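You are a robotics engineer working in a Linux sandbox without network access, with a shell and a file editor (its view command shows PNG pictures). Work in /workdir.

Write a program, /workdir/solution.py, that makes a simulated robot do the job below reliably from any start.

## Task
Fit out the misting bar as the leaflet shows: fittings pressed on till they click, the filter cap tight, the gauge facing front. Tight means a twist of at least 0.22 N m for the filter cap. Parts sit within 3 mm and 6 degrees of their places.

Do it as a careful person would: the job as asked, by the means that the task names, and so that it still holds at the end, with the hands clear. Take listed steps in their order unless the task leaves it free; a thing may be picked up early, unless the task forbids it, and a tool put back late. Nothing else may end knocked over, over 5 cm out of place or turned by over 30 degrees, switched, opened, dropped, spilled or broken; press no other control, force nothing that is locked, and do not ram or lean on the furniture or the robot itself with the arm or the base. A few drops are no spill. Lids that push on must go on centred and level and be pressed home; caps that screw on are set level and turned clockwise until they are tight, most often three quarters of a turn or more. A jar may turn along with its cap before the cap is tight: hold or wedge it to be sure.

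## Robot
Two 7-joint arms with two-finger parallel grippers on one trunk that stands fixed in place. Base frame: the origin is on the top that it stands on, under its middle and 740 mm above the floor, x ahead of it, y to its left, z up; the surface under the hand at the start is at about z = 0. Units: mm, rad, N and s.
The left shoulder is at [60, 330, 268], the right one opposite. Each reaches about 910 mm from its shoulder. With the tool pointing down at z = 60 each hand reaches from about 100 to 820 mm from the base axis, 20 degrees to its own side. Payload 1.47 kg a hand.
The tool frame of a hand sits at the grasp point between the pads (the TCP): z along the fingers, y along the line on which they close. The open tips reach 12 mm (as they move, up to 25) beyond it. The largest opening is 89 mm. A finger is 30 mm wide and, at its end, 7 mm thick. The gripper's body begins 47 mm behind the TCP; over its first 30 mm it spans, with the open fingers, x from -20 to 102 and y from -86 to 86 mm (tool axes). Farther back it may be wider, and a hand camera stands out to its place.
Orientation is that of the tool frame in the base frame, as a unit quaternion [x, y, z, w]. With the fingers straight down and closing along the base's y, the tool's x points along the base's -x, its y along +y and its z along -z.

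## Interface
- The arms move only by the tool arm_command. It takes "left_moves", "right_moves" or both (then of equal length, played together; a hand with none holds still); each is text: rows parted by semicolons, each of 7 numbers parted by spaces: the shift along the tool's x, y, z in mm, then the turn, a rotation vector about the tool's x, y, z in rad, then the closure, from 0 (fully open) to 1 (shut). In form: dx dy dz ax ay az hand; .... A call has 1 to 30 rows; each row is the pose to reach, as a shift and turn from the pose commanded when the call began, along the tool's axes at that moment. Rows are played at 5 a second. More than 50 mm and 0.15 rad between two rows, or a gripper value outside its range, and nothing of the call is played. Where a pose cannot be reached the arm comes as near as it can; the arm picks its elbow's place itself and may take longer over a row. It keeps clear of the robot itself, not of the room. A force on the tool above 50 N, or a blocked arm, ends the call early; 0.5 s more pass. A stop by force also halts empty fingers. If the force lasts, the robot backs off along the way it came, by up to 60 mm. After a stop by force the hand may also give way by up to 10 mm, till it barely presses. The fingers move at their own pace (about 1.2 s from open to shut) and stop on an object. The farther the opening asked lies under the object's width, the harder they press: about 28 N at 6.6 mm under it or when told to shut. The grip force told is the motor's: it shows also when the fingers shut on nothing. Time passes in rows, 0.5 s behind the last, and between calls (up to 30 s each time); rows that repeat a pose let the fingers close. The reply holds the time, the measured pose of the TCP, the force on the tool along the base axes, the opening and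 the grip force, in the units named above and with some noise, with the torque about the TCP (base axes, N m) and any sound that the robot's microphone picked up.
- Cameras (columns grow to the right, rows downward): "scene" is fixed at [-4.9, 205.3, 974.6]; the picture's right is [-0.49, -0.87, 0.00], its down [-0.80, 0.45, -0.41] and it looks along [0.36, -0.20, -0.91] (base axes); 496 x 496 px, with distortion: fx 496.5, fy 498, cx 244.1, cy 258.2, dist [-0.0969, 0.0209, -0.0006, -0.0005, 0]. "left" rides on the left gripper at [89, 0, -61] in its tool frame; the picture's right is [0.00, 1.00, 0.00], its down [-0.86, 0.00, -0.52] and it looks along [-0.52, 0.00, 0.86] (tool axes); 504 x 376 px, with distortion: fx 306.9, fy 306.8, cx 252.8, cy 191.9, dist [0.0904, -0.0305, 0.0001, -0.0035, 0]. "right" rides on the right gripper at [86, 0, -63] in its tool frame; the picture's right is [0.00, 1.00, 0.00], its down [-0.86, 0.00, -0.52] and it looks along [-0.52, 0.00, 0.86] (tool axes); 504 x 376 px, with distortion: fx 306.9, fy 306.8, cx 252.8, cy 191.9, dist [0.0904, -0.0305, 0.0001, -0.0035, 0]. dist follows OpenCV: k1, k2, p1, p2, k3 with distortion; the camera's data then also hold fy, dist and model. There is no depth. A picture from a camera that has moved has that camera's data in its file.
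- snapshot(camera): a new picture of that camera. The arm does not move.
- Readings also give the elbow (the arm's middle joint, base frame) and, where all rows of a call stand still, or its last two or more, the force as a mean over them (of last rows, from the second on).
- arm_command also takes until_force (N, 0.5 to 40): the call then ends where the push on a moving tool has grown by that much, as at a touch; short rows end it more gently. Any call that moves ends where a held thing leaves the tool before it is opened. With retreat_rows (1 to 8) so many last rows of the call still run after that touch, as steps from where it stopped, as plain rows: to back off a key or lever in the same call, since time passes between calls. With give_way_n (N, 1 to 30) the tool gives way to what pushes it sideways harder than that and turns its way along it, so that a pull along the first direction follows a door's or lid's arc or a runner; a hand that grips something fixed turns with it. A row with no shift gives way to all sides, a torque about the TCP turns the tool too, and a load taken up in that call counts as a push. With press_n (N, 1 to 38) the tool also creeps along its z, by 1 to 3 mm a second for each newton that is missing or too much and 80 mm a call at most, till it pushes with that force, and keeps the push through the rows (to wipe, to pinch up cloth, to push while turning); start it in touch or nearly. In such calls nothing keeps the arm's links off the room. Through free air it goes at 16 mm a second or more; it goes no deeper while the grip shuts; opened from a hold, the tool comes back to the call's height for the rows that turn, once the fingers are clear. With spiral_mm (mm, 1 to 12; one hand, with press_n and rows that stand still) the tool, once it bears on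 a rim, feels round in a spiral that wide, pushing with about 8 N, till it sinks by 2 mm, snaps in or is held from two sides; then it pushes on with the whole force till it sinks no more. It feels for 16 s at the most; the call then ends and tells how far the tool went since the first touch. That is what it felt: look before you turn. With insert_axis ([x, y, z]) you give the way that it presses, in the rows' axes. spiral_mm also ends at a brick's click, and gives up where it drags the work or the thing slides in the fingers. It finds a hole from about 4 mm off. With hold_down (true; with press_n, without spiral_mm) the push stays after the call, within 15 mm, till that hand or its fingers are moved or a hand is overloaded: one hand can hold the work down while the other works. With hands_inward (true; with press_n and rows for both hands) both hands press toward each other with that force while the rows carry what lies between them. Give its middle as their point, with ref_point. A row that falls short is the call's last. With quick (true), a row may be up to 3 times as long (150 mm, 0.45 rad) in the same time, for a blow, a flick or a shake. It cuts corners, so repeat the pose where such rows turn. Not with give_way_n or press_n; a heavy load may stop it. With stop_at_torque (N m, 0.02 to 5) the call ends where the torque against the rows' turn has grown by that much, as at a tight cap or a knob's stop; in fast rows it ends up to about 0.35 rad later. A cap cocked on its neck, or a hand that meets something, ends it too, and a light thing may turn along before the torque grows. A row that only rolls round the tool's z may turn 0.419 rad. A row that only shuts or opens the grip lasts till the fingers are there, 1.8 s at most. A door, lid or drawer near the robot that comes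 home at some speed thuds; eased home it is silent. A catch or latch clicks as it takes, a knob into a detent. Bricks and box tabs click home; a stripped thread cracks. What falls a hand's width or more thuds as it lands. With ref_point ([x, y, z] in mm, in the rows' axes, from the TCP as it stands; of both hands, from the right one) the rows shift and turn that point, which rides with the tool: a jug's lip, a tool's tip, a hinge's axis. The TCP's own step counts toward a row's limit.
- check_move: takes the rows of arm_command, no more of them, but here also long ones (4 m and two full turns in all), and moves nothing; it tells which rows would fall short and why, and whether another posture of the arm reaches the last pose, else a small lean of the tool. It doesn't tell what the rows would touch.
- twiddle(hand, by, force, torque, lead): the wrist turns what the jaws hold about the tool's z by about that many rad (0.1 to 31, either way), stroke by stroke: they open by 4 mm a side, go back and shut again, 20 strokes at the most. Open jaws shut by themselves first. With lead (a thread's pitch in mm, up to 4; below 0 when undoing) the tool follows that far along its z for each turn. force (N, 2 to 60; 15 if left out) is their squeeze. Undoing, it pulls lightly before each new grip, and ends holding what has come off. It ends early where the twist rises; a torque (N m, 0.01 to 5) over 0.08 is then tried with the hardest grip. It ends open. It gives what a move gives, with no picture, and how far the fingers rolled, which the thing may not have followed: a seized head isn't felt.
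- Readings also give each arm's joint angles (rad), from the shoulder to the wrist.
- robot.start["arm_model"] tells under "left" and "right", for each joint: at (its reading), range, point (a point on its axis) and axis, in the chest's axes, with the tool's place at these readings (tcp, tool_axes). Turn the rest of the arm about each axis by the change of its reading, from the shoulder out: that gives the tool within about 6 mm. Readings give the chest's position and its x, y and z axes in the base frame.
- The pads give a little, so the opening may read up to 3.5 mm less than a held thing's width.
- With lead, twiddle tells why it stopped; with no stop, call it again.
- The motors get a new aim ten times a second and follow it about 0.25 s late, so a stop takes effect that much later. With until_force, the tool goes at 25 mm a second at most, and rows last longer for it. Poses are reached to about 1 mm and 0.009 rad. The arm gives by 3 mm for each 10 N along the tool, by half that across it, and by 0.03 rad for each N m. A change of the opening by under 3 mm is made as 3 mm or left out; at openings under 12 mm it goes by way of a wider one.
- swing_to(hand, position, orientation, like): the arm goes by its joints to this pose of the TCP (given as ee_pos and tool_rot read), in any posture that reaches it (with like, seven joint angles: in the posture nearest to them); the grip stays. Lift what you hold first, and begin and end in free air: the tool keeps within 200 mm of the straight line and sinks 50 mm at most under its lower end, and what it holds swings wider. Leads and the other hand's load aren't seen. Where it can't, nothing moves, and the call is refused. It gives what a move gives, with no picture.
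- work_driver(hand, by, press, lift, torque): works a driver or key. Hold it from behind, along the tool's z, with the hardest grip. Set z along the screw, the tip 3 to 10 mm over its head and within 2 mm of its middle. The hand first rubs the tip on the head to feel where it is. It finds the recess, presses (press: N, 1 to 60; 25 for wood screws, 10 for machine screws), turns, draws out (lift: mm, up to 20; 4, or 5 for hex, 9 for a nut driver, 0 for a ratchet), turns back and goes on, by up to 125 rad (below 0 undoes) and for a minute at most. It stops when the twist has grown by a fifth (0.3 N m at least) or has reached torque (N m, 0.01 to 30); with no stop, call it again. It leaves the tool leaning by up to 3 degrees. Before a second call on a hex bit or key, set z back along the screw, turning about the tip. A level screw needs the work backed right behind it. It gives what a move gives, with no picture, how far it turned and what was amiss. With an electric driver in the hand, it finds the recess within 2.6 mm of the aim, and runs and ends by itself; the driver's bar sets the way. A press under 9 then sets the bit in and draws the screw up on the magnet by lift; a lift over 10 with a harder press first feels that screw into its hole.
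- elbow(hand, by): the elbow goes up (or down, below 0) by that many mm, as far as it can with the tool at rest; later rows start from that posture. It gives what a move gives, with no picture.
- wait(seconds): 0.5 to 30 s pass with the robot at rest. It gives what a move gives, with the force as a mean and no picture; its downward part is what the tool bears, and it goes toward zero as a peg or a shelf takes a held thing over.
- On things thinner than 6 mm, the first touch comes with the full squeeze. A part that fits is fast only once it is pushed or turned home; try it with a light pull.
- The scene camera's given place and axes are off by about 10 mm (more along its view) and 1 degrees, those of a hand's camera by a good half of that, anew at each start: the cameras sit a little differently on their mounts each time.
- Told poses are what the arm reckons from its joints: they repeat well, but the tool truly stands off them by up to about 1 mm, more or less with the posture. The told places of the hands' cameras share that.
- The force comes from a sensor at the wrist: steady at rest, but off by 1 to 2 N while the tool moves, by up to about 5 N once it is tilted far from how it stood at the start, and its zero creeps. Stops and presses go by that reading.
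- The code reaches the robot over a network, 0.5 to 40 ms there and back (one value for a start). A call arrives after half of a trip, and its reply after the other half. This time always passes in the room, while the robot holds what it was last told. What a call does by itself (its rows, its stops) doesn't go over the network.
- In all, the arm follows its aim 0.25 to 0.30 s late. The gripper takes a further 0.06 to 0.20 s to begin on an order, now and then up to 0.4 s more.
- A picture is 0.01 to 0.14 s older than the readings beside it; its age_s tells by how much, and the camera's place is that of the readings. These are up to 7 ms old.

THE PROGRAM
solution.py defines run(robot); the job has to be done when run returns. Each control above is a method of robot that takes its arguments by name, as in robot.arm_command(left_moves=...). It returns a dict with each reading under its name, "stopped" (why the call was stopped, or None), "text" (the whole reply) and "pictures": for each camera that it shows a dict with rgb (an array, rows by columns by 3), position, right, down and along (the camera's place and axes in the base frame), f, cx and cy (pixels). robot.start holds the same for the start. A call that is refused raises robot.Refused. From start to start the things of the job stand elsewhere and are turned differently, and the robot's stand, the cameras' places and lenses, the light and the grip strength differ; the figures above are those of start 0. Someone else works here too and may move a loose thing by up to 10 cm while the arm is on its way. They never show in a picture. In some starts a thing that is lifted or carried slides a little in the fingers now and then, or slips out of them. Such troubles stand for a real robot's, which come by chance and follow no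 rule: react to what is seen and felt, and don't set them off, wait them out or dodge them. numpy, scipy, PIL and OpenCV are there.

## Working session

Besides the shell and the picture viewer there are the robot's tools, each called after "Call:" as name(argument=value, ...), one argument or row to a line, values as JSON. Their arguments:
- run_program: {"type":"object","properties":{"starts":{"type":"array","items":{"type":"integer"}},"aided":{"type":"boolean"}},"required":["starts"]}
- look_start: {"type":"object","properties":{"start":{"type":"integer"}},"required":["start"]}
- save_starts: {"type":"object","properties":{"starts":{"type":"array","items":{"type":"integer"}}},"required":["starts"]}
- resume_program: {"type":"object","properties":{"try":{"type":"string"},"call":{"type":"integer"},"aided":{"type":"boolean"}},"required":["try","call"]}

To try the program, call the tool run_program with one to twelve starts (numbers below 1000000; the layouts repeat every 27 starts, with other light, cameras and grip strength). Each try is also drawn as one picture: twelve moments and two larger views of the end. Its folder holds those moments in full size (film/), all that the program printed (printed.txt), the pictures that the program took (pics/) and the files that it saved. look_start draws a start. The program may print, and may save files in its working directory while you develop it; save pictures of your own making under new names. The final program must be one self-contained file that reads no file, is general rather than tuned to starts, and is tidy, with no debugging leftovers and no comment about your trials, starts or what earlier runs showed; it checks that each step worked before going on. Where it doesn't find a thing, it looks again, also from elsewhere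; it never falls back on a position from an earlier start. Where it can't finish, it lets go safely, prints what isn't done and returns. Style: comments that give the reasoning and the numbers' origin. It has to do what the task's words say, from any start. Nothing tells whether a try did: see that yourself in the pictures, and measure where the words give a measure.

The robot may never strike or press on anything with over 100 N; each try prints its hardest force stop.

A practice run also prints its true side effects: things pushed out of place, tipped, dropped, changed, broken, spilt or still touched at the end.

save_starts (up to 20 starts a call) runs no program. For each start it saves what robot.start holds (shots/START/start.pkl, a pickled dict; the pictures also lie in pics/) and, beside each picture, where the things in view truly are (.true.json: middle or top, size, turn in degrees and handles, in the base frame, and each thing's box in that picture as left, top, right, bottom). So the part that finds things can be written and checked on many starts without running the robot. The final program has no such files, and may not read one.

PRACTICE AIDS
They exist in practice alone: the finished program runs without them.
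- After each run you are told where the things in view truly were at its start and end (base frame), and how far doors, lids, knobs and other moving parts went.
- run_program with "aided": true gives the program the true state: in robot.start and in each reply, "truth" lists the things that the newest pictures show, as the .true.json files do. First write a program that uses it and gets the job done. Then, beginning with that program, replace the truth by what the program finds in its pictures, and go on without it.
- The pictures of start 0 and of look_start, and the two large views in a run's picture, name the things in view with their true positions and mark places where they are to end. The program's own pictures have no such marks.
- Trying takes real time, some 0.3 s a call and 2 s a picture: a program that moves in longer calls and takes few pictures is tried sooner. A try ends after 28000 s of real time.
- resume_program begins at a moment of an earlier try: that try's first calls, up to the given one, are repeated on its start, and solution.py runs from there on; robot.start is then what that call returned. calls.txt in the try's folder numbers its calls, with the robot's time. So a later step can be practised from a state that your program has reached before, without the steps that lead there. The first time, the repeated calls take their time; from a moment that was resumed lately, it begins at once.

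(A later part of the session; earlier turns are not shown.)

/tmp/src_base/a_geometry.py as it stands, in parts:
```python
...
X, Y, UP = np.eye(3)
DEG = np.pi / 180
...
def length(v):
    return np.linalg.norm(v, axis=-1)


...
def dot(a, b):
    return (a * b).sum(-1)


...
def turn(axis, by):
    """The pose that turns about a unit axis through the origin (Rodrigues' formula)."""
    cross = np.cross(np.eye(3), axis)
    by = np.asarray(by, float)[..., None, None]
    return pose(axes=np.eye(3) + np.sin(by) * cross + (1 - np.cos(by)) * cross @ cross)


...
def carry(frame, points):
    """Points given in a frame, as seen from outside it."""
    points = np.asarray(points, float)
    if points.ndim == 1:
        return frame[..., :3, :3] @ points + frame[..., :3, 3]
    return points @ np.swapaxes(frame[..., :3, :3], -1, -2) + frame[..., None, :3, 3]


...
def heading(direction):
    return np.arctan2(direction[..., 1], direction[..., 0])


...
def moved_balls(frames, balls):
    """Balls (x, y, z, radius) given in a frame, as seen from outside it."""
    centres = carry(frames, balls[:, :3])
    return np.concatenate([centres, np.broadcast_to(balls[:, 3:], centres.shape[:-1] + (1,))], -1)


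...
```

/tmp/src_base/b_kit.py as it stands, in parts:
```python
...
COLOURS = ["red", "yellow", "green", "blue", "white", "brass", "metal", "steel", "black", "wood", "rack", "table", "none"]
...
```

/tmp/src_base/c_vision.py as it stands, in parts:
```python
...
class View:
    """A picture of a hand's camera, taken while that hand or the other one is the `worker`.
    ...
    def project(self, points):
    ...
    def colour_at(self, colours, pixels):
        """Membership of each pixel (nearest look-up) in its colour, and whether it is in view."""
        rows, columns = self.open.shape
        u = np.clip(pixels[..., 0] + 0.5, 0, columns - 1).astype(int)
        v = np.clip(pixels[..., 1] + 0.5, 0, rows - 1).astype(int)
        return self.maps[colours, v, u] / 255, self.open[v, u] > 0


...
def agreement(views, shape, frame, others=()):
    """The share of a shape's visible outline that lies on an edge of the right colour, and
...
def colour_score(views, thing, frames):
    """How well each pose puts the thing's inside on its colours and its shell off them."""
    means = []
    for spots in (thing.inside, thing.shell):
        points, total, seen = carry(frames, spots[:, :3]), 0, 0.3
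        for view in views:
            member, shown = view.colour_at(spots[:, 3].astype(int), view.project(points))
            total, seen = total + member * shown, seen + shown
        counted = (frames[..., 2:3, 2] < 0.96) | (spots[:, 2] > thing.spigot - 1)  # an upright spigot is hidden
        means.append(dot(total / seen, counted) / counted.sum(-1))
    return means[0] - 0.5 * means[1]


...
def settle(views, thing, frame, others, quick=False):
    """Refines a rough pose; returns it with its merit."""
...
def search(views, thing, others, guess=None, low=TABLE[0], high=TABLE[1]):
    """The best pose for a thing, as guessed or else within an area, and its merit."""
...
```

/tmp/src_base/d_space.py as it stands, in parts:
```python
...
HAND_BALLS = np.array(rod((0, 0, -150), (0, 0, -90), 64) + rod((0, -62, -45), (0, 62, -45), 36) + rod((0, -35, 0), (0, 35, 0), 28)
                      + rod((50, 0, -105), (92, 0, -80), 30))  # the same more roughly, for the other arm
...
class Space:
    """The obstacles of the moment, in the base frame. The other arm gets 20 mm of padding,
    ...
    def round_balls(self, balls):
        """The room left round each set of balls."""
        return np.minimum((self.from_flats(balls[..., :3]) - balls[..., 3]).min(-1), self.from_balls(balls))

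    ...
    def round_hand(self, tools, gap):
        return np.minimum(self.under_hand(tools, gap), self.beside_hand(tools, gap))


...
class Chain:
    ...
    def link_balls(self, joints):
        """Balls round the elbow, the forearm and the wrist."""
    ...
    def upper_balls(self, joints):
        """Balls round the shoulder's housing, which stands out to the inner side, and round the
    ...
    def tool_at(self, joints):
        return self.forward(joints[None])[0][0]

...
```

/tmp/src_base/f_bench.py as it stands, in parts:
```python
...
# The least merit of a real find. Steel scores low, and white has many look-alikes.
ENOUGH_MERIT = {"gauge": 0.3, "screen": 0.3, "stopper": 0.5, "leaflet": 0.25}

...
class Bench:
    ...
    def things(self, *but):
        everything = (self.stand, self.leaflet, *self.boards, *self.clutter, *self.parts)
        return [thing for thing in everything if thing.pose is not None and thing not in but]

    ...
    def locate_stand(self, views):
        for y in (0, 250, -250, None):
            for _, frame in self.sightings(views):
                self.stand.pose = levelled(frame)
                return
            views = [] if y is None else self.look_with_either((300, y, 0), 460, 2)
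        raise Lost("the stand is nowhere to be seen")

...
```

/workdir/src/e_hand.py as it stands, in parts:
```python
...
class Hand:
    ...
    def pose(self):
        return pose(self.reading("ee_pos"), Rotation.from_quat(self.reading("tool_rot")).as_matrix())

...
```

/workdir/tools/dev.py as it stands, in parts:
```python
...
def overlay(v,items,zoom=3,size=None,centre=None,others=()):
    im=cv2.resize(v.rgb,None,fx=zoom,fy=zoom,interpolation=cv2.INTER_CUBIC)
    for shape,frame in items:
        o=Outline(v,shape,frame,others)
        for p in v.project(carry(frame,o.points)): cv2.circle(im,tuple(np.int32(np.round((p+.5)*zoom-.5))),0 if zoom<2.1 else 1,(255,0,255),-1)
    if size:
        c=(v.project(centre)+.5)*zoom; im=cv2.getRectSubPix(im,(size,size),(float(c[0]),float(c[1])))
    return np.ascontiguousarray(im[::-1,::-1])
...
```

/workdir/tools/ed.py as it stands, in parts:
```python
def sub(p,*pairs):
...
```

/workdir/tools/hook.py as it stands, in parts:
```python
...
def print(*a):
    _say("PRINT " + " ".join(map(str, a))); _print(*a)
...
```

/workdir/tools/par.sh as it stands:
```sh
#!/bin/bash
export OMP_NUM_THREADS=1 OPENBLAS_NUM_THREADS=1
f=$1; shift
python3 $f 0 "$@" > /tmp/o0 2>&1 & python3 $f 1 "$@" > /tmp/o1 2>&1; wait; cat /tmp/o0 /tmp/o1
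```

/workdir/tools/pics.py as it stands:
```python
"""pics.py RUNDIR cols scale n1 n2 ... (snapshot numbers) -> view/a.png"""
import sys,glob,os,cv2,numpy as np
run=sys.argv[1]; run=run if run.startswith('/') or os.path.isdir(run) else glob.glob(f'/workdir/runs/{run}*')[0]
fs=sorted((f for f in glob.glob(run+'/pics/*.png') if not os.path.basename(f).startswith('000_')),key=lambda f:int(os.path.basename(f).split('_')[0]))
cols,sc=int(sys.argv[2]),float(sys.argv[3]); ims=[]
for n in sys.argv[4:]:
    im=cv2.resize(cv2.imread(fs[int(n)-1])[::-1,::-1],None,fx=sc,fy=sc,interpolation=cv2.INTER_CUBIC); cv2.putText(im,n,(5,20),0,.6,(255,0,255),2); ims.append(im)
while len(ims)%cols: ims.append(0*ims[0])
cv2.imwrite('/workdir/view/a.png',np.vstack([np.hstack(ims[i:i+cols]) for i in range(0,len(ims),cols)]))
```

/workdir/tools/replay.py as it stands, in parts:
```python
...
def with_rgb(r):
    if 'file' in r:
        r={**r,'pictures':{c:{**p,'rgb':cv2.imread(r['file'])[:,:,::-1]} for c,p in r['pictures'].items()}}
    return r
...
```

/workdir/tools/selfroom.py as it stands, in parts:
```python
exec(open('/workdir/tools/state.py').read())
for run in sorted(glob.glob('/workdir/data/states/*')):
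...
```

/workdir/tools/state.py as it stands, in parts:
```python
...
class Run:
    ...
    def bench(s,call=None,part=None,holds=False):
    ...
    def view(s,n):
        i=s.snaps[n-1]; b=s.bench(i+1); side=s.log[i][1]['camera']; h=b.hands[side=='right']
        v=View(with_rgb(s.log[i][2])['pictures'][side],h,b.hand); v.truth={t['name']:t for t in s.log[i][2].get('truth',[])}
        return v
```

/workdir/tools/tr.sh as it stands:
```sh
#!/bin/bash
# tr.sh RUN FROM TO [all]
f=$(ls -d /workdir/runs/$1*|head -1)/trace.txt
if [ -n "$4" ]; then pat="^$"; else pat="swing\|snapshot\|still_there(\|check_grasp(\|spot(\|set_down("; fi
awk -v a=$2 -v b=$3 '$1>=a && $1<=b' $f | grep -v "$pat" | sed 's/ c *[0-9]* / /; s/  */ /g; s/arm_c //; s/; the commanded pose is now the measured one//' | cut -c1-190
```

```bash
cd /workdir; mkdir -p data/040 && for s in 238 265 278 47; do cp -r runs/040_start$s data/040/; done; for d in runs/040_*; do n=$(basename $d); [ -f $d/states.pkl ] && mkdir -p data/states/$n && cp $d/states.pkl $d/log.pkl data/states/$n/; done; df -h /workdir | tail -1; cat /tmp/plan_new.txt | cut -c1-200; grep -v "swing\|arm_c" runs/040_start238/trace.txt | cut -c1-130 | head -50; python3 tools/pics.py data/040/040_start238 4 0.7 1 2 3 4 5 6 7 8 9 10 11 12
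```

```text
/dev/vda        252G  6.6G   75G   9% /
start20 l2|l1|rr:RELAY c4 t93 l4|gn:FAIL [('coupling', array([426., 249.,  21.])), ('green nozzle', array([442., 304.,   9.]))]|r5|r1|sto:RELAY c3 t100 l6|l2|l2|l5|r2|r1
start21 l2|l1|l4|r5|r4|r4|sto:RELAY c3 t100 l5|r3|r2|l5|l3|gau:RELAY c3 t90 r4
_start9 l2|l1|l4|r4|r4|r4|sto:RELAY c3 t100  NOCARRYr8|r2|r2|l3|l4|gau:RELAY c2 t90 r3
start41 l2|l1|l3|r5|r4|l4|sto:RELAY c6 t0 r2|r4|l2|cou:RELAY c3 t90 l3|r4|gau:FAIL [('gauge', array([ 317., -487.,   10.]))]
start53 l2|l1|l4|r4|r5|r4|l7|l2|l2|r4|tap:RELAY c3 t90 l6|gau:FAIL [('gauge', array([ 299., -584.,   36.]))]
start14 l2|l1|l4|r5|r4|l5|sto:RELAY c6 t0 r2|r4|l2|cou:RELAY c3 t90 r3|r4|r1
start26 l2|l1|l4|r4|r5|r4|l7|l2|l2|l4|tap:RELAY c9 t90 l6|l1
start23 l2|l1|rr:RELAY c7 t93 l4|l6|r4|l5|sto:RELAY c5 t0 l2|l2|l2|cou:RELAY c4 t90 l3|r3|gau:RELAY c3 t90 r3
start48 l2|l1|r4|r4|r4|r4|sto:RELAY c3 t100 l5|l3|r3|l5|l3|gau:RELAY c3 t90 r4
   0 t   0.0 c    4 survey()
   6 t  12.6 c    4   . snapshot #1 right
   8 t  14.2 c    4   . snapshot #2 right
  10 t  15.8 c    4   . snapshot #3 right
  15 t  26.2 c    4   . snapshot #4 left
  17 t  27.5 c    4   . snapshot #5 left
  19 t  29.0 c    4   . snapshot #6 left
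  19 t  29.0 c    4   spot((.,.,.,.,.,.), leaflet, [560.0 276.1], 300.00)
  19 t  29.0 c    5   spot -> True at[450 179 132]
  19 t  29.0 c    5   spot((.,.,.,.,.,.), board, [272.8 606.1 37.0], 200.00)
  19 t  29.0 c    5   spot -> True at[309 492 13]
  19 t  29.0 c    5   spot((.,.,.,.,.,.), board, [272.8 -53.9 37.0], 200.00)
  19 t  29.0 c    6   spot -> False
  19 t  29.0 c    6   find(board)
  21 t  33.1 c    6     . snapshot #7 left
  23 t  35.6 c    6     . snapshot #8 left
  25 t  37.9 c    6     . snapshot #9 left
  25 t  37.9 c    6     spot((.,.,.), board, [300.0 150.0 0.0], 230.00)
  25 t  37.9 c    7     spot -> False
  30 t  49.0 c    7     . snapshot #10 right
  32 t  50.4 c    7     . snapshot #11 right
  34 t  54.9 c    7     . snapshot #12 right
  34 t  54.9 c    7     spot((.,.,.), board, [300.0 -150.0 0.0], 230.00)
  34 t  54.9 c    7     spot -> False
  38 t  64.5 c    7     . snapshot #13 left
  40 t  67.3 c    8     . snapshot #14 left
  42 t  69.3 c    8     . snapshot #15 left
  42 t  69.3 c    8     spot((.,.,.), board, [300.0 420.0 0.0], 230.00)
  42 t  69.3 c    8     spot -> False
  46 t  77.7 c    8     . snapshot #16 right
  48 t  80.4 c    8     . snapshot #17 right
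  50 t  82.4 c    8     . snapshot #18 right
  50 t  82.4 c    8     spot((.,.,.), board, [300.0 -420.0 0.0], 230.00)
  50 t  82.4 c    8     spot -> False
  50 t  82.4 c    8   find XX Lost: the board is nowhere to be seen
  50 t  82.4 c    8 survey XX Lost: the board is nowhere to be seen
  50 t  82.4 c    8 PRINT Stopped: the board is nowhere to be seen
  50 t  82.4 c    8 PRINT Not done: green riser, yellow riser, red riser, green nozzle, yellow nozzle, red nozzle, stopper, screen
```

View /workdir/view/a.png

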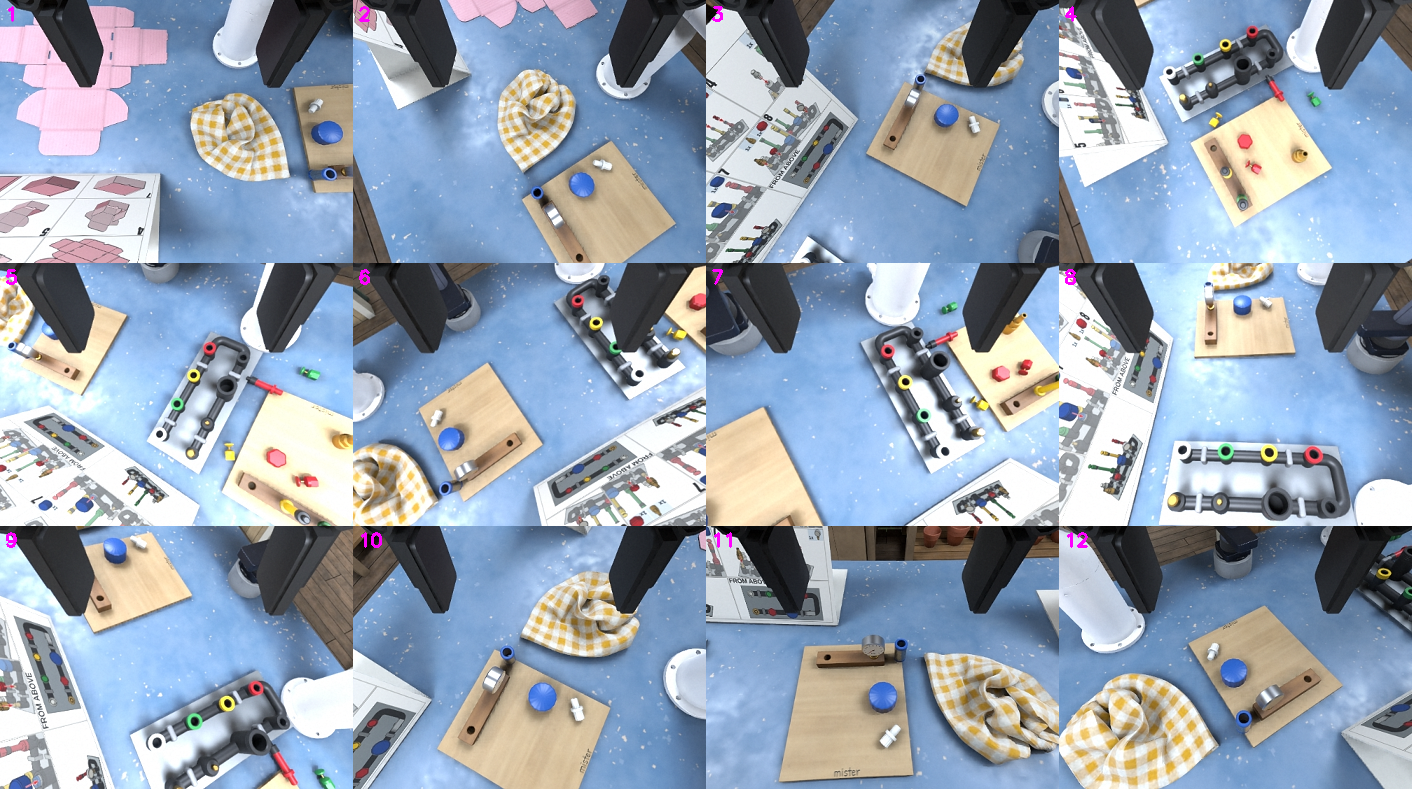

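```bash
cd /workdir && grep -n "def leaflet_shape" -A22 src/b_kit.py; grep -n "^class Thing" -A36 src/b_kit.py; cat > /tmp/g.py <<'E'
exec(open('/workdir/tools/state.py').read())
R=Run('040_start238'); vs=[R.view(n) for n in range(1,7)]; b=R.bench(22)
print([np.round(h.casts[0],2) for h in b.hands], b.leaflet.middle, heading(b.leaflet.pose[:3,0])/DEG)
true=pose((565,152,0))@turn(UP,-1*DEG)@pose((-96.5,0,0))
for f in (b.leaflet.pose,true):
    o=b.things(b.leaflet,*b.boards); f2,s=settle(vs,b.leaflet,f,o); print(carry(f2,b.leaflet.shape.middle),s,agreement(vs,b.leaflet.shape,f2,o),colour_score(vs,b.leaflet,f2))
ims=[];ms=[]
for v in vs[2:]:
    ims.append(overlay(v,[(b.leaflet.shape,b.leaflet.pose)],zoom=1)[...,::-1]); ms.append(cv2.cvtColor(v.maps[COLOURS.index('metal')][::-1,::-1].copy(),cv2.COLOR_GRAY2BGR))
cv2.imwrite('/workdir/view/a.png',cv2.resize(np.vstack([np.hstack(ims),np.hstack(ms)]),None,fx=.7,fy=.7,interpolation=cv2.INTER_AREA))
E
python3 /tmp/g.py
```

```text
201:def leaflet_shape():
202-    """A tent of card: the origin in the middle of its front edge, leaning back toward +x."""
203-    gable = np.array([(0., 0, 0), (193, 0, 0), (172, 0, 265)])
204-    _, balls, behind_sheet = slab("none", (0, -210, -170), (316, 210, 0), turn(Y, -57 * DEG))
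205-    return Shape([Piece("metal", gable - 210 * Y, gable + 210 * Y, spacing=8.0)], balls, [behind_sheet])
206-
207-
208-class Thing:
209-    """A shape and where it stands, once that is known. A search for it starts from its
210-    `marks`: patches of some colour and width at some height over the table."""
211-
212-    flat, squat, spigot = True, False, 0.0
213-
214-    def __init__(self, name, shape, marks, yaws=circle(12), reaches=(12, 8, 5, 3)):
215-        self.name, self.marks, self.yaws, self.pose = name, marks, yaws, None
216-        self.reaches = reaches  # how many pixels off its edges are looked for, from the first fit to the last
217-        self.whereabouts = None  # where to look first when its pose is unknown
218-        self.reshape(shape)
219-
220-    def reshape(self, shape):
221-        self.shape = shape
222-        self.inside, self.shell = shape.spots(240 if self.flat else 60) if self.marks else (None, None)
223-
208:class Thing:
209-    """A shape and where it stands, once that is known. A search for it starts from its
210-    `marks`: patches of some colour and width at some height over the table."""
211-
212-    flat, squat, spigot = True, False, 0.0
213-
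214-    def __init__(self, name, shape, marks, yaws=circle(12), reaches=(12, 8, 5, 3)):
215-        self.name, self.marks, self.yaws, self.pose = name, marks, yaws, None
216-        self.reaches = reaches  # how many pixels off its edges are looked for, from the first fit to the last
217-        self.whereabouts = None  # where to look first when its pose is unknown
218-        self.reshape(shape)
219-
220-    def reshape(self, shape):
221-        self.shape = shape
222-        self.inside, self.shell = shape.spots(240 if self.flat else 60) if self.marks else (None, None)
223-
224-    @property
225-    def middle(self):
226-        return carry(self.pose, self.shape.middle)
227-
228-
229-class Part(Thing):
230-    """A loose part. It may lie, lean or stand, on the table, on a board or in a rack."""
231-
232-    flat = False
233-
234-    def __init__(self, name, shape, colour, width, heights=(13, 30), more=()):
235-        super().__init__(name, shape, [(colour, width, height) for height in heights] + list(more), reaches=(6, 4, 3, 2))
236-        self.spigot = 16.0 if name in ("gauge", "stopper") or "riser" in name else 0.0
237-        # The turns about its axis that leave it looking the same, and those at which the pads
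238-        # may close on it: the gauge has its faces and its rim.
239-        turns = {"gauge": circle(2), "tap": circle(6)}.get(name, circle(24))
240-        self.rolls = [0, np.pi / 2] if name == "gauge" else [0]
241-        self.twins = turn(UP, turns)
242-        if name == "screen":  # its two ends are alike
243-            self.twins = np.concatenate([self.twins, about(shape.middle, np.r_[0, 0, 0, np.pi * X]) @ self.twins])
244-        self.squat = name in ("cap", "tap")  # these lie on their foot
[array([-0.05,  0.06]), array([-0.06,  0.07])] [450.25 178.74 132.5 ] -5.41854522116213
[456.08 175.93 132.5 ] 0.2748793248656192 (np.float64(0.08165127287453282), np.float64(1.8446153846153848)) 0.4681073768567056
[563.26 152.86 132.5 ] 0.3903922346202368 (np.float64(0.3471969308575597), np.float64(1.3369230769230769)) 0.4335875383829139
```

View /workdir/view/a.png

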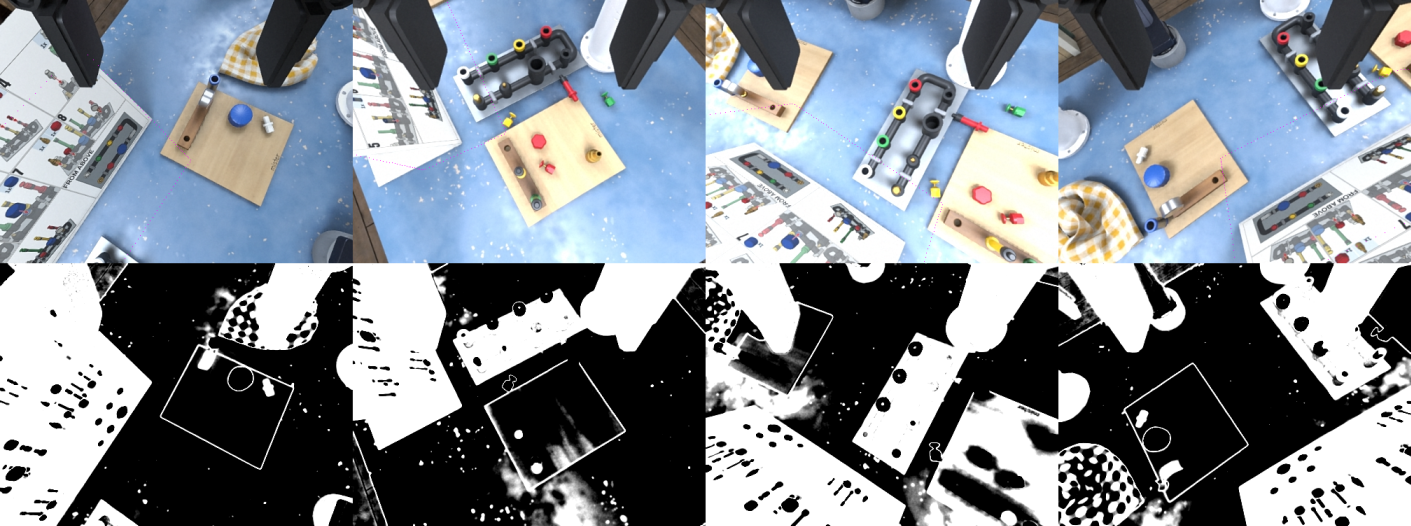

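```bash
cd /workdir && cat > tools/leaf4.py <<'E'
exec(open('/workdir/tools/state.py').read())
def make(p):
    def colour_score(views, thing, frames):
        means = []
        for spots in (thing.inside, thing.shell):
            points, total, seen = carry(frames, spots[:, :3]), 0.3*p*thing.flat, 0.3
            for view in views:
                member, shown = view.colour_at(spots[:, 3].astype(int), view.project(points))
                total, seen = total + member * shown, seen + shown
            counted = (frames[..., 2:3, 2] < 0.96) | (spots[:, 2] > thing.spigot - 1)
            means.append(dot(total / seen, counted) / counted.sum(-1))
        return means[0] - 0.5 * means[1]
    return colour_score
names=sorted({d.split('/')[-1] for d in glob.glob('/workdir/data/0*/0*')+glob.glob('/workdir/runs/040*')+glob.glob('/workdir/runs/034*') if len(glob.glob(d+'/pics/*'))>12})
for run in names[int(sys.argv[1])::2]:
    R=Run(run); T={}
    for i in R.snaps[:40]:
        for t in R.log[i][2].get('truth',[]):
            if t['name']=='leaflet' and t['centre'][1]<-400: continue
            T.setdefault(t['name'],t)
    if 'leaflet' not in T or 'misting bar stand' not in T: print(run,'no truth',list(T)[:0]); continue
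    vs=[]; casts={'left':[],'right':[]}
    for i in R.snaps[:6]:
        b=R.bench(i+1); h=b.hands[R.log[i][1]['camera']=='right']; h.casts=casts[h.side]; h.calibrated=False
        vs.append(View(with_rgb(R.log[i][2])['pictures'][h.side],h,b.hand))
    b.clutter=[]; b.locate_stand(vs); out=[]
    for p in (0,0.5,0.75):
        colour_score=make(p); o=[]
        for rep in range(3):
            for t in (b.leaflet,*b.boards): t.pose=None
            pl=np.array([560,b.stand.pose[1,3]]); f,s=search(vs,b.leaflet,[b.stand],None,np.maximum(pl-300,(80,-800)),pl+300)
            o.append((length((carry(f,b.leaflet.shape.middle)-T['leaflet']['centre'])[:2]),s) if f is not None else (999,0))
        b.leaflet.pose=f; bs=[]
        for h,bd in zip(b.hands,b.boards):
            pl=(b.stand.middle+330*h.outward*Y)[:2]; f,s=search(vs,bd,b.things(),None,np.maximum(pl-200,(80,-800)),pl+200); bs.append(s)
        out.append(f"{max(e for e,s in o):3.0f} {min(s for e,s in o):.2f} b{min(bs):.2f}")
    print(run[-12:],' | '.join(out),flush=True)
E
time tools/par.sh tools/leaf4.py
```

```text
032_start16   4 0.37 b0.42 |   4 0.40 b0.41 |   4 0.42 b0.41
032_start22   8 0.33 b0.49 |   8 0.37 b0.50 |   8 0.39 b0.51
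032_start5   6 0.50 b0.52 |   6 0.51 b0.53 |   6 0.51 b0.54
033_start14   2 0.37 b0.50 |   2 0.38 b0.52 |   2 0.38 b0.52
033_start21   4 0.49 b0.60 |   4 0.49 b0.62 |   4 0.48 b0.62
033_start26   9 0.34 b0.46 |   9 0.37 b0.46 |   9 0.39 b0.46
034_start25   4 0.46 b0.50 |   4 0.48 b0.52 |   4 0.50 b0.52
034_start41   8 0.42 b0.38 |   8 0.45 b0.39 |   8 0.46 b0.39
034_start46   4 0.55 b0.63 |   4 0.57 b0.64 |   4 0.58 b0.64
034_start53   5 0.49 b0.40 |   5 0.51 b0.41 |   5 0.52 b0.42
040_start238 132 0.25 b0.44 |   2 0.39 b0.46 |   2 0.41 b0.46
040_start265   4 0.40 b0.53 |   4 0.42 b0.54 |   4 0.44 b0.54
040_start291   8 0.49 b0.42 |   8 0.50 b0.44 |   8 0.51 b0.44
040_start44  92 0.26 b0.49 |   6 0.44 b0.50 |   6 0.46 b0.51
032_start19   5 0.46 b0.51 |   5 0.48 b0.52 |   5 0.50 b0.53
032_start26   9 0.36 b0.42 |   9 0.39 b0.43 |   9 0.40 b0.44
033_start11  11 0.40 b0.55 |  11 0.43 b0.56 |  11 0.44 b0.56
033_start19   4 0.48 b0.53 |   4 0.50 b0.54 |   4 0.51 b0.54
033_start22   8 0.33 b0.49 |   8 0.36 b0.50 |   8 0.38 b0.51
034_start23   3 0.38 b0.55 |   3 0.41 b0.56 |   3 0.43 b0.57
034_start38   3 0.37 b0.48 |   3 0.39 b0.49 |   3 0.40 b0.50
034_start44   5 0.44 b0.50 |   5 0.47 b0.51 |   5 0.49 b0.51
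034_start48   7 0.44 b0.42 |   7 0.45 b0.44 |   7 0.46 b0.44
040_start237   6 0.45 b0.44 |   6 0.47 b0.45 |   6 0.48 b0.46
040_start247   5 0.43 b0.43 |   5 0.45 b0.45 |   5 0.46 b0.45
040_start278   3 0.52 b0.50 |   3 0.54 b0.51 |   3 0.55 b0.52
040_start298   5 0.47 b0.48 |   5 0.51 b0.50 |   5 0.52 b0.50
040_start47   4 0.45 b0.49 |   4 0.47 b0.50 |   4 0.48 b0.50
real	3m11.841s
user	6m3.505s
sys	0m0.641s
```

```bash
cd /workdir && python3 - <<'E'
exec(open('tools/ed.py').read())
sub('c_vision.py',
('''        points, total, seen = carry(frames, spots[:, :3]), 0, 0.3
''','''        # Much of a large thing is out of view; were that counted against it, it would be drawn into view.
        points, total, seen = carry(frames, spots[:, :3]), 0.22 * thing.flat, 0.3
'''))
sub('f_bench.py',('"leaflet": 0.25}','"leaflet": 0.33}'))
E
grep -n "PRINT\|fit_out(gauge" runs/040_start265/trace.txt | cut -c1-120 | head -8
```

```text
476: 282 t 564.3 c   87   PRINT green nozzle: something is in the left hand's way
1361: 806 t1583.0 c  201 fit_out(gauge)
1382: 818 t1624.3 c  216   PRINT gauge: the gauge slipped out
1442: 862 t1694.0 c  226   PRINT gauge: the gauge is nowhere to be seen
1508: 901 t1762.0 c  247   PRINT gauge: something is in the right hand's way
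1607: 960 t1890.7 c  273   PRINT gauge: no hand gets at the gauge to turn it
1645: 980 t1933.5 c  274   PRINT gauge: no hand gets at the gauge to turn it
1683:1000 t1974.3 c  275   PRINT gauge: no hand gets at the gauge to turn it
```

```bash
cd /workdir && tools/tr.sh 040_start265 806 961 | grep -v "still_there\|catch_up\|free_hand" | cut -c1-165; tools/tr.sh 040_start265 268 283 | grep -v "still_there" | cut -c1-175
```

```text
 806 t1583.0 . l n4 p[330.6 313.1 234.8] f[-0.1 0.6 0.6] tz0.01 g0.0
 806 t1583.0 fit_out -> True
 806 t1583.0 fit_out(gauge)
 806 t1583.0 mount(gauge)
 806 t1583.0 take(gauge, <r c3.2 phi15 lean15d w20 o33 h1.9 q[0.7 -0.1 0.0 2.3 -0.2 1.1 -0.8]>)
 811 t1611.3 . r n1 p[374.5 -130.9 302.5] f[-1.9 -0.7 -1.0] tz0.07 g32.8
 813 t1618.2 . r n7 {'until_force': 6.0} p[373.5 -130.4 147.3] f[-2.0 -0.7 -0.8] tz0.08 g32.8
 815 t1619.4 . r n1 {'until_force': 6.0} p[373.7 -131.9 132.4] f[-1.9 -0.8 -0.7] tz0.08 g32.8
 816 t1622.2 . r n11 {'until_force': 4} p[373.8 -131.1 101.9] f[-2.1 -0.7 -0.9] tz0.08 g32.8
 817 t1623.5 . r n1 p[374.4 -130.8 102.8] f[0.1 -0.4 1.1] tz0.10 g19.2
 818 t1624.3 . r n4 p[373.6 -131.1 115.5] f[-2.0 -0.8 -1.0] tz0.07 g0.0 STOP stopped in row 2 (right hand): the held thing left the tool
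 818 t1624.3 take XX Slipped: the gauge slipped out
 818 t1624.3 mount XX Slipped: the gauge slipped out
 818 t1624.3 PRINT gauge: the gauge slipped out
 818 t1624.3 recover(gauge, .)
 819 t1625.1 . r n1 p[373.0 -131.4 125.6] f[-1.8 -1.0 -1.0] tz0.06 g0.0
 820 t1626.3 . r n3 p[373.0 -130.9 235.1] f[-2.3 -0.8 -0.9] tz0.09 g0.0
 820 t1626.3 find(gauge)
 826 t1631.7 spot -> False
 835 t1648.6 spot -> False
 844 t1663.9 spot -> False
 852 t1678.3 spot -> False
 862 t1694.0 spot -> False
 862 t1694.0 find XX Lost: the gauge is nowhere to be seen
 862 t1694.0 PRINT gauge: the gauge is nowhere to be seen
 862 t1694.0 recover(gauge, .)
 863 t1696.5 . r n1 p[423.8 -432.0 242.9] f[-1.8 -1.0 -0.3] tz-0.06 g0.0
 863 t1696.5 find(gauge)
 870 t1703.7 spot -> False
 876 t1712.4 spot -> False
 882 t1719.7 spot -> True err[-0.1 0.2 -1.3] tilt 0.0/0 at[374 -142 46]
 888 t1727.0 spot -> True err[-0.3 0.2 -1.5] tilt 0.0/0 at[374 -142 45]
 888 t1727.0 find -> None err[-0.3 0.2 -1.5] tilt 0.0/0 at[374 -142 45]
 888 t1727.0 mount(gauge)
 888 t1727.0 take(gauge, <r c3.0 phi15 lean15d w20 o33 h1.7 q[0.4 -0.4 0.0 2.6 0.3 0.8 1.7]>)
 890 t1743.2 . r n1 p[374.0 -151.8 302.5] f[-1.5 -0.3 -0.4] tz-0.07 g32.8
 892 t1750.1 . r n7 {'until_force': 6.0} p[374.4 -151.7 146.5] f[-1.1 0.0 -0.2] tz-0.06 g32.8
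 894 t1751.3 . r n1 {'until_force': 6.0} p[373.9 -152.0 132.1] f[-1.1 0.0 -0.4] tz-0.05 g32.8
 895 t1754.1 . r n11 {'until_force': 4} p[374.7 -152.3 101.3] f[-1.4 0.0 -0.4] tz-0.07 g32.8
 896 t1755.5 . r n1 p[374.7 -152.3 101.4] f[-1.3 0.3 -0.4] tz-0.07 g20.0
 897 t1756.8 . r n4 p[374.5 -152.1 131.5] f[-0.9 0.2 -0.7] tz-0.06 g20.0
 898 t1758.4 . r n5 p[373.8 -152.2 302.3] f[-1.4 0.1 -1.0] tz-0.08 g20.0
 898 t1758.4 insert(gauge)
 898 t1758.4 bring_over(., 72.30, stand)
 901 t1762.0 . r n6 {'until_force': 6.0} p[184.0 310.7 302.1] f[-1.5 -0.7 -0.9] tz-0.05 g20.0
 901 t1762.0 bring_over XX Setback: something is in the right hand's way
 901 t1762.0 insert XX Setback: something is in the right hand's way
 901 t1762.0 mount XX Setback: something is in the right hand's way
 901 t1762.0 PRINT gauge: something is in the right hand's way
 901 t1762.0 recover(gauge, .)
 902 t1762.9 . r n1 p[183.8 310.5 311.1] f[-1.7 -0.6 -0.9] tz-0.05 g20.0
 902 t1762.9 lay_down(.)
 902 t1762.9 bring_over(., 35.47)
 905 t1773.1 . r n7 {'until_force': 6.0} p[373.9 -152.9 127.1] f[-1.5 0.0 -0.8] tz-0.06 g20.0
 906 t1773.1 bring_over -> (@[374.0 -142.3 9.5],33.00,.)
 907 t1776.5 . r n14 {'until_force': 4} p[374.6 -152.6 101.4] f[-1.6 -0.1 0.1] tz-0.06 g20.0
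 907 t1776.5 set_down -> -0.00
 907 t1776.5 let_go(33.00)
 908 t1777.7 . r n1 p[374.6 -152.6 101.3] f[-1.5 0.0 -0.1] tz-0.07 g33.3
 909 t1778.8 . r n3 p[373.9 -152.5 121.5] f[-1.1 -0.2 -0.4] tz-0.06 g33.3
 910 t1780.0 . r n3 p[373.9 -152.7 234.3] f[-1.6 0.1 -0.3] tz-0.08 g33.3
 911 t1781.3 . r n1 p[374.1 -152.6 234.7] f[-1.3 -0.1 -0.3] tz-0.07 g0.0
 911 t1781.3 find(gauge)
 917 t1787.3 find -> None err[0.2 -0.1 -1.4] tilt 0.0/0 at[373 -142 46]
 917 t1787.3 find(gauge)
 923 t1793.2 find -> None err[0.2 0.0 -1.4] tilt 0.0/0 at[373 -142 46]
 923 t1793.2 mount(gauge)
 923 t1793.2 take(gauge, <l c3.5 phi37 lean37d w42 o55 h1.5 q[0.8 0.8 0.0 1.1 0.5 1.7 0.7]>)
 929 t1828.8 . l n1 p[388.3 -141.0 271.7] f[0.3 1.1 1.4] tz0.08 g54.9
 931 t1835.6 . l n7 {'until_force': 6.0} p[388.5 -141.1 116.3] f[0.3 1.0 1.8] tz0.07 g54.9
 933 t1836.8 . l n1 {'until_force': 6.0} p[387.8 -141.9 101.4] f[0.5 0.9 1.7] tz0.06 g54.9
 934 t1839.6 . l n11 {'until_force': 4} p[387.7 -141.7 71.2] f[0.2 0.6 1.5] tz0.04 g54.9
 935 t1841.5 . l n1 p[388.3 -141.3 71.4] f[0.2 0.8 1.7] tz0.05 g42.1
 936 t1842.9 . l n4 p[388.6 -141.4 101.2] f[0.4 0.6 0.7] tz0.03 g42.1
 937 t1844.6 . l n5 p[388.6 -141.2 271.7] f[0.2 0.8 1.1] tz0.05 g42.1
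 937 t1844.6 insert(gauge)
 937 t1844.6 bring_over(., 72.30, stand)
 940 t1853.7 . l n6 {'until_force': 6.0} p[187.5 321.1 133.9] f[-0.1 0.8 0.8] tz0.06 g42.1
 941 t1853.7 bring_over -> (@[175.0 313.8 39.2],55.00,.)
 941 t1853.7 sight_load(.)
 945 t1863.2 locate_load: views 2 score 0.52 foot[0.0 0.2 -1.9] tilt 0.4 each[0.47 0.45] doubt 0.17
 947 t1867.9 locate_load: views 3 score 0.54 foot[0.2 0.2 -2.0] tilt 0.4 each[0.47 0.44 0.46] doubt 0.17
 950 t1877.8 sight_load -> True err[1.0 0.4 0.6] tilt 0.5/0
 951 t1879.1 . l n1 {'until_force': 6.0} p[187.6 320.0 117.5] f[0.0 1.1 0.8] tz0.07 g42.1
 952 t1881.6 . l n10 {'until_force': 4} p[187.6 320.1 99.0] f[-0.1 1.0 1.1] tz0.05 g42.1
 952 t1881.6 set_down -> -0.54
 952 t1881.6 let_go(55.00)
 953 t1882.8 . l n1 p[187.5 320.1 99.0] f[0.1 0.8 1.1] tz0.04 g54.9
 954 t1884.0 . l n3 p[186.8 320.2 119.3] f[0.1 0.8 1.3] tz0.04 g54.9
 955 t1885.1 . l n3 p[186.4 319.7 235.0] f[-0.1 0.9 1.3] tz0.06 g54.9
 956 t1886.7 . l n1 p[186.6 319.7 235.0] f[-0.1 1.1 1.3] tz0.07 g0.0
 956 t1886.7 face_front(gauge)
 956 t1886.7 read_dial(gauge)
 960 t1890.7 read_dial -> 2.08
 960 t1890.7 grip_to_turn(gauge, ((@[0.0 0.0 82.1],20.00,32.00,32.00,0.00),(@[-10.6 0.0 80.2],20.00,32.00,32.00,0.00),(@[10.6 0.0 80.2],20.00,32.00,32.00,0.00),(@[-1
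 960 t1890.7 grip_to_turn XX Setback: no hand gets at the gauge to turn it
 960 t1890.7 face_front XX Setback: no hand gets at the gauge to turn it
 960 t1890.7 PRINT gauge: no hand gets at the gauge to turn it
 960 t1890.7 recover(gauge, .)
 961 t1891.7 . l n1 p[214.6 357.2 198.1] f[-0.4 0.9 1.1] tz0.04 g0.0
 268 t 530.1 . r n1 p[184.2 241.5 142.2] f[-0.8 -1.5 4.6] tz-0.09 g0.0
 269 t 530.9 . r n1 p[184.0 241.4 142.0] f[-0.5 -1.6 9.6] tz-0.08 g0.0
 270 t 531.6 . r n1 p[184.2 241.1 141.9] f[-0.9 -1.6 13.6] tz-0.09 g0.0
 271 t 532.4 . r n1 p[184.4 240.3 142.0] f[-1.0 -1.4 18.8] tz-0.08 g0.0
 272 t 533.2 . r n1 p[184.0 240.3 141.0] f[-0.6 -4.4 22.4] tz-0.06 g0.0 HEARD snap
 273 t 534.7 . r n5 p[183.5 240.7 152.5] f[-0.7 -1.0 0.2] tz-0.10 g0.0
 274 t 535.9 . r n3 p[183.1 240.3 235.0] f[-1.0 -1.0 0.2] tz-0.11 g0.0
 274 t 535.9 fit_out -> True
 274 t 535.9 fit_out(green nozzle)
 274 t 535.9 mount(green nozzle)
 274 t 535.9 lay_out(green nozzle, inf, True)
 274 t 535.9 lay_out -> (<l c5.0 phi90 lean38u w32 o45 h1.9 q[-1.3 -0.7 1.0 2.9 0.2 1.3 2.4]>,.)
 274 t 535.9 take(green nozzle, <l c5.0 phi90 lean38u w32 o45 h1.9 q[-1.3 -0.7 1.0 2.9 0.2 1.3 2.4]>)
 280 t 563.2 . l n1 p[147.3 445.5 206.7] f[1.8 12.3 -5.0] tz0.45 g43.2
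 282 t 564.3 . l n6 {'until_force': 6.0} p[148.1 445.5 205.7] f[3.3 5.5 -0.4] tz0.38 g44.5 STOP stopped in row 1 (left hand): the force on the tool changed by as much as was a
 282 t 564.3 take XX Setback: something is in the left hand's way
 282 t 564.3 mount XX Setback: something is in the left hand's way
 282 t 564.3 PRINT green nozzle: something is in the left hand's way
 282 t 564.3 recover(green nozzle, .)
 282 t 564.3 free_hand()
 283 t 565.2 . l n1 p[148.6 443.9 206.0] f[0.5 0.5 1.4] tz0.07 g45.2 STOP stopped in row 1 (left hand): the arm was blocked (arm near the robot's body)
```

```bash
cd /workdir && tools/tr.sh 040_start265 275 300 all | grep -v "still_there" | cut -c1-200 | head -32; cat tools/selfroom.py | head -30; cat > /tmp/g.py <<'E'
exec(open('/workdir/tools/state.py').read())
R=Run('040_start265'); b=R.bench(281); h=b.hands[0]; q=h.joints; c=h.chain
up=c.upper_balls(q[None])[0]; hb=moved_balls(c.tool_at(q),HAND_BALLS); lb=c.link_balls(q[None])[0]
D=length(hb[:,None,:3]-up[None,:,:3])-hb[:,None,3]-up[None,:,3]; print('q',q,'hand-upper',D.min(),np.unravel_index(D.argmin(),D.shape))
D=length(lb[:,None,:3]-up[None,:,:3])-lb[:,None,3]-up[None,:,3]; print('links-upper',D.min(1).round())
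print('hand-robot',Space([]).round_hand(h.pose[None],45),'links-robot',[Space([]).round_balls(x[None,None])[0].round() for x in lb]); print(h.pose.round(2)); print(up.round())
E
python3 /tmp/g.py
```

```text
 275 t 551.5 . swing r n1 p[513.6 -141.6 298.3] f[-0.5 -0.4 0.1] tz-0.03 g0.0 q[0.3 0.0 -0.1 1.9 0.4 1.3 -1.4]
 276 t 554.1 . swing r n1 p[363.4 -558.9 351.5] f[-0.7 -0.4 0.0] tz-0.02 g0.0 q[-0.7 -0.2 -0.0 1.9 0.1 1.6 -1.4]
 277 t 557.8 . swing r n1 p[-185.7 -444.3 343.3] f[-1.3 -0.5 -1.0] tz-0.01 g0.0 q[-2.6 -0.1 -0.1 1.9 -0.0 2.1 -1.4]
 278 t 559.8 . swing l n1 p[91.6 576.8 377.9] f[-0.3 0.3 0.4] tz0.01 g0.0 q[-1.7 -0.6 0.2 2.1 0.1 1.8 0.8]
 279 t 561.6 . swing l n1 p[147.7 442.9 207.6] f[0.1 0.4 1.5] tz0.04 g0.0 q[-1.6 -1.3 1.0 2.7 0.3 1.7 1.8]
 280 t 563.2 . l n1 p[147.3 445.5 206.7] f[1.8 12.3 -5.0] tz0.45 g43.2
 281 t 563.2 . snapshot #65 left
 282 t 564.3 . l n6 {'until_force': 6.0} p[148.1 445.5 205.7] f[3.3 5.5 -0.4] tz0.38 g44.5 STOP stopped in row 1 (left hand): the force on the tool changed by as much as was asked; the comma
 282 t 564.3 take XX Setback: something is in the left hand's way
 282 t 564.3 mount XX Setback: something is in the left hand's way
 282 t 564.3 PRINT green nozzle: something is in the left hand's way
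 282 t 564.3 recover(green nozzle, .)
 282 t 564.3 free_hand()
 283 t 565.2 . l n1 p[148.6 443.9 206.0] f[0.5 0.5 1.4] tz0.07 g45.2 STOP stopped in row 1 (left hand): the arm was blocked (arm near the robot's body)
 284 t 566.2 . l n1 p[148.1 443.8 235.7] f[0.2 0.2 1.6] tz0.03 g45.2
 284 t 566.2 catch_up(())
 284 t 566.2 find(green nozzle)
 285 t 568.4 . swing l n1 p[218.2 443.6 133.6] f[0.3 0.4 1.6] tz0.03 g45.2 q[-0.4 -0.3 0.0 2.7 -0.2 1.4 2.3]
 286 t 568.4 . snapshot #66 left
 287 t 570.6 . swing l n1 p[92.0 516.3 133.7] f[-1.0 0.9 0.3] tz0.02 g45.2 q[-1.6 -0.4 -0.0 2.7 0.2 1.4 2.4]
 288 t 570.6 . snapshot #67 left
 289 t 573.2 . swing l n1 p[175.0 516.6 134.1] f[-0.8 0.7 0.7] tz0.08 g45.2 q[-1.1 -0.2 0.0 2.5 0.0 1.4 1.6]
 290 t 573.2 . snapshot #68 left
 290 t 573.2 find -> None err[-0.3 1.7 -0.5] tilt 91.1/91 at[134 444 8]
 290 t 573.2 mount(green nozzle)
 290 t 573.2 lay_out(green nozzle, inf, True)
 290 t 573.2 lay_out -> (<l c4.6 phi120 lean30d w18 o31 h2.7 q[-1.1 -0.5 0.0 2.9 0.1 1.3 0.4]>,.)
 290 t 573.2 take(green nozzle, <l c4.6 phi120 lean30d w18 o31 h2.7 q[-1.1 -0.5 0.0 2.9 0.1 1.3 0.4]>)
 291 t 588.9 . swing l n1 p[136.3 453.8 235.2] f[-0.7 0.6 0.4] tz0.05 g45.2 q[-1.1 -0.7 -0.0 2.6 0.1 1.7 0.4]
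 292 t 590.0 . l n1 p[136.4 454.0 235.2] f[-0.7 0.6 0.5] tz0.06 g31.2
 293 t 590.0 . snapshot #69 left
 294 t 597.0 . l n7 {'until_force': 6.0} p[137.0 454.2 79.7] f[-0.8 0.7 0.4] tz0.06 g31.2
exec(open('/workdir/tools/state.py').read())
for run in sorted(glob.glob('/workdir/data/states/*')):
    R=Run(run); out=[]
    for h in R.b.hands:
        L=[(i,r) for i,(n,k,r) in enumerate(R.log) if n in('swing_to','arm_command') and not isinstance(r,str) and (k.get('hand')==h.side or h.side+'_moves' in k)]
        J=np.array([r[h.side+'_joint angles'] for i,r in L]); T=h.chain.forward(J)[0]; U=h.chain.upper_balls(J)
        room=np.array([Space([],u,-np.inf).beside_hand(t[None],r[h.side+'_finger_gap'],60)[0] for t,u,(i,r) in zip(T,U,L)])
        k=room.argmin()
        if room[k]<25: out.append(f"{h.side[0]} call {L[k][0]+1} room {room[k]:.0f} f{length(np.array(L[k][1][h.side+'_contact_force'])):.0f} q{J[k].round(1)}")
    if out: print(run[-11:],*out)
q [-1.63 -1.3   1.    2.71  0.3   1.72  1.84] hand-upper -27.762104444512858 (np.int64(3), np.int64(0))
links-upper [-81. -52. -20.   6.  42.  84.  53.  90. 121.]
hand-robot [26.75] links-robot [np.float64(87.0), np.float64(104.0), np.float64(80.0), np.float64(71.0), np.float64(85.0), np.float64(119.0), np.float64(94.0), np.float64(128.0), np.float64(158.0)]
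[[ -0.79   0.    -0.61 147.3 ]
 [ -0.01   1.     0.02 445.5 ]
 [  0.61   0.02  -0.79 206.7 ]
 [  0.     0.     0.     1.  ]]
[[138. 335. 268.  58.]
 [139. 307. 276.  58.]
 [141. 278. 284.  58.]
 [143. 250. 292.  58.]
 [130. 210. 303.  58.]
 [116. 169. 314.  58.]
 [103. 129. 325.  58.]
 [ 90.  89. 336.  58.]
 [ 77.  48. 347.  58.]]
```

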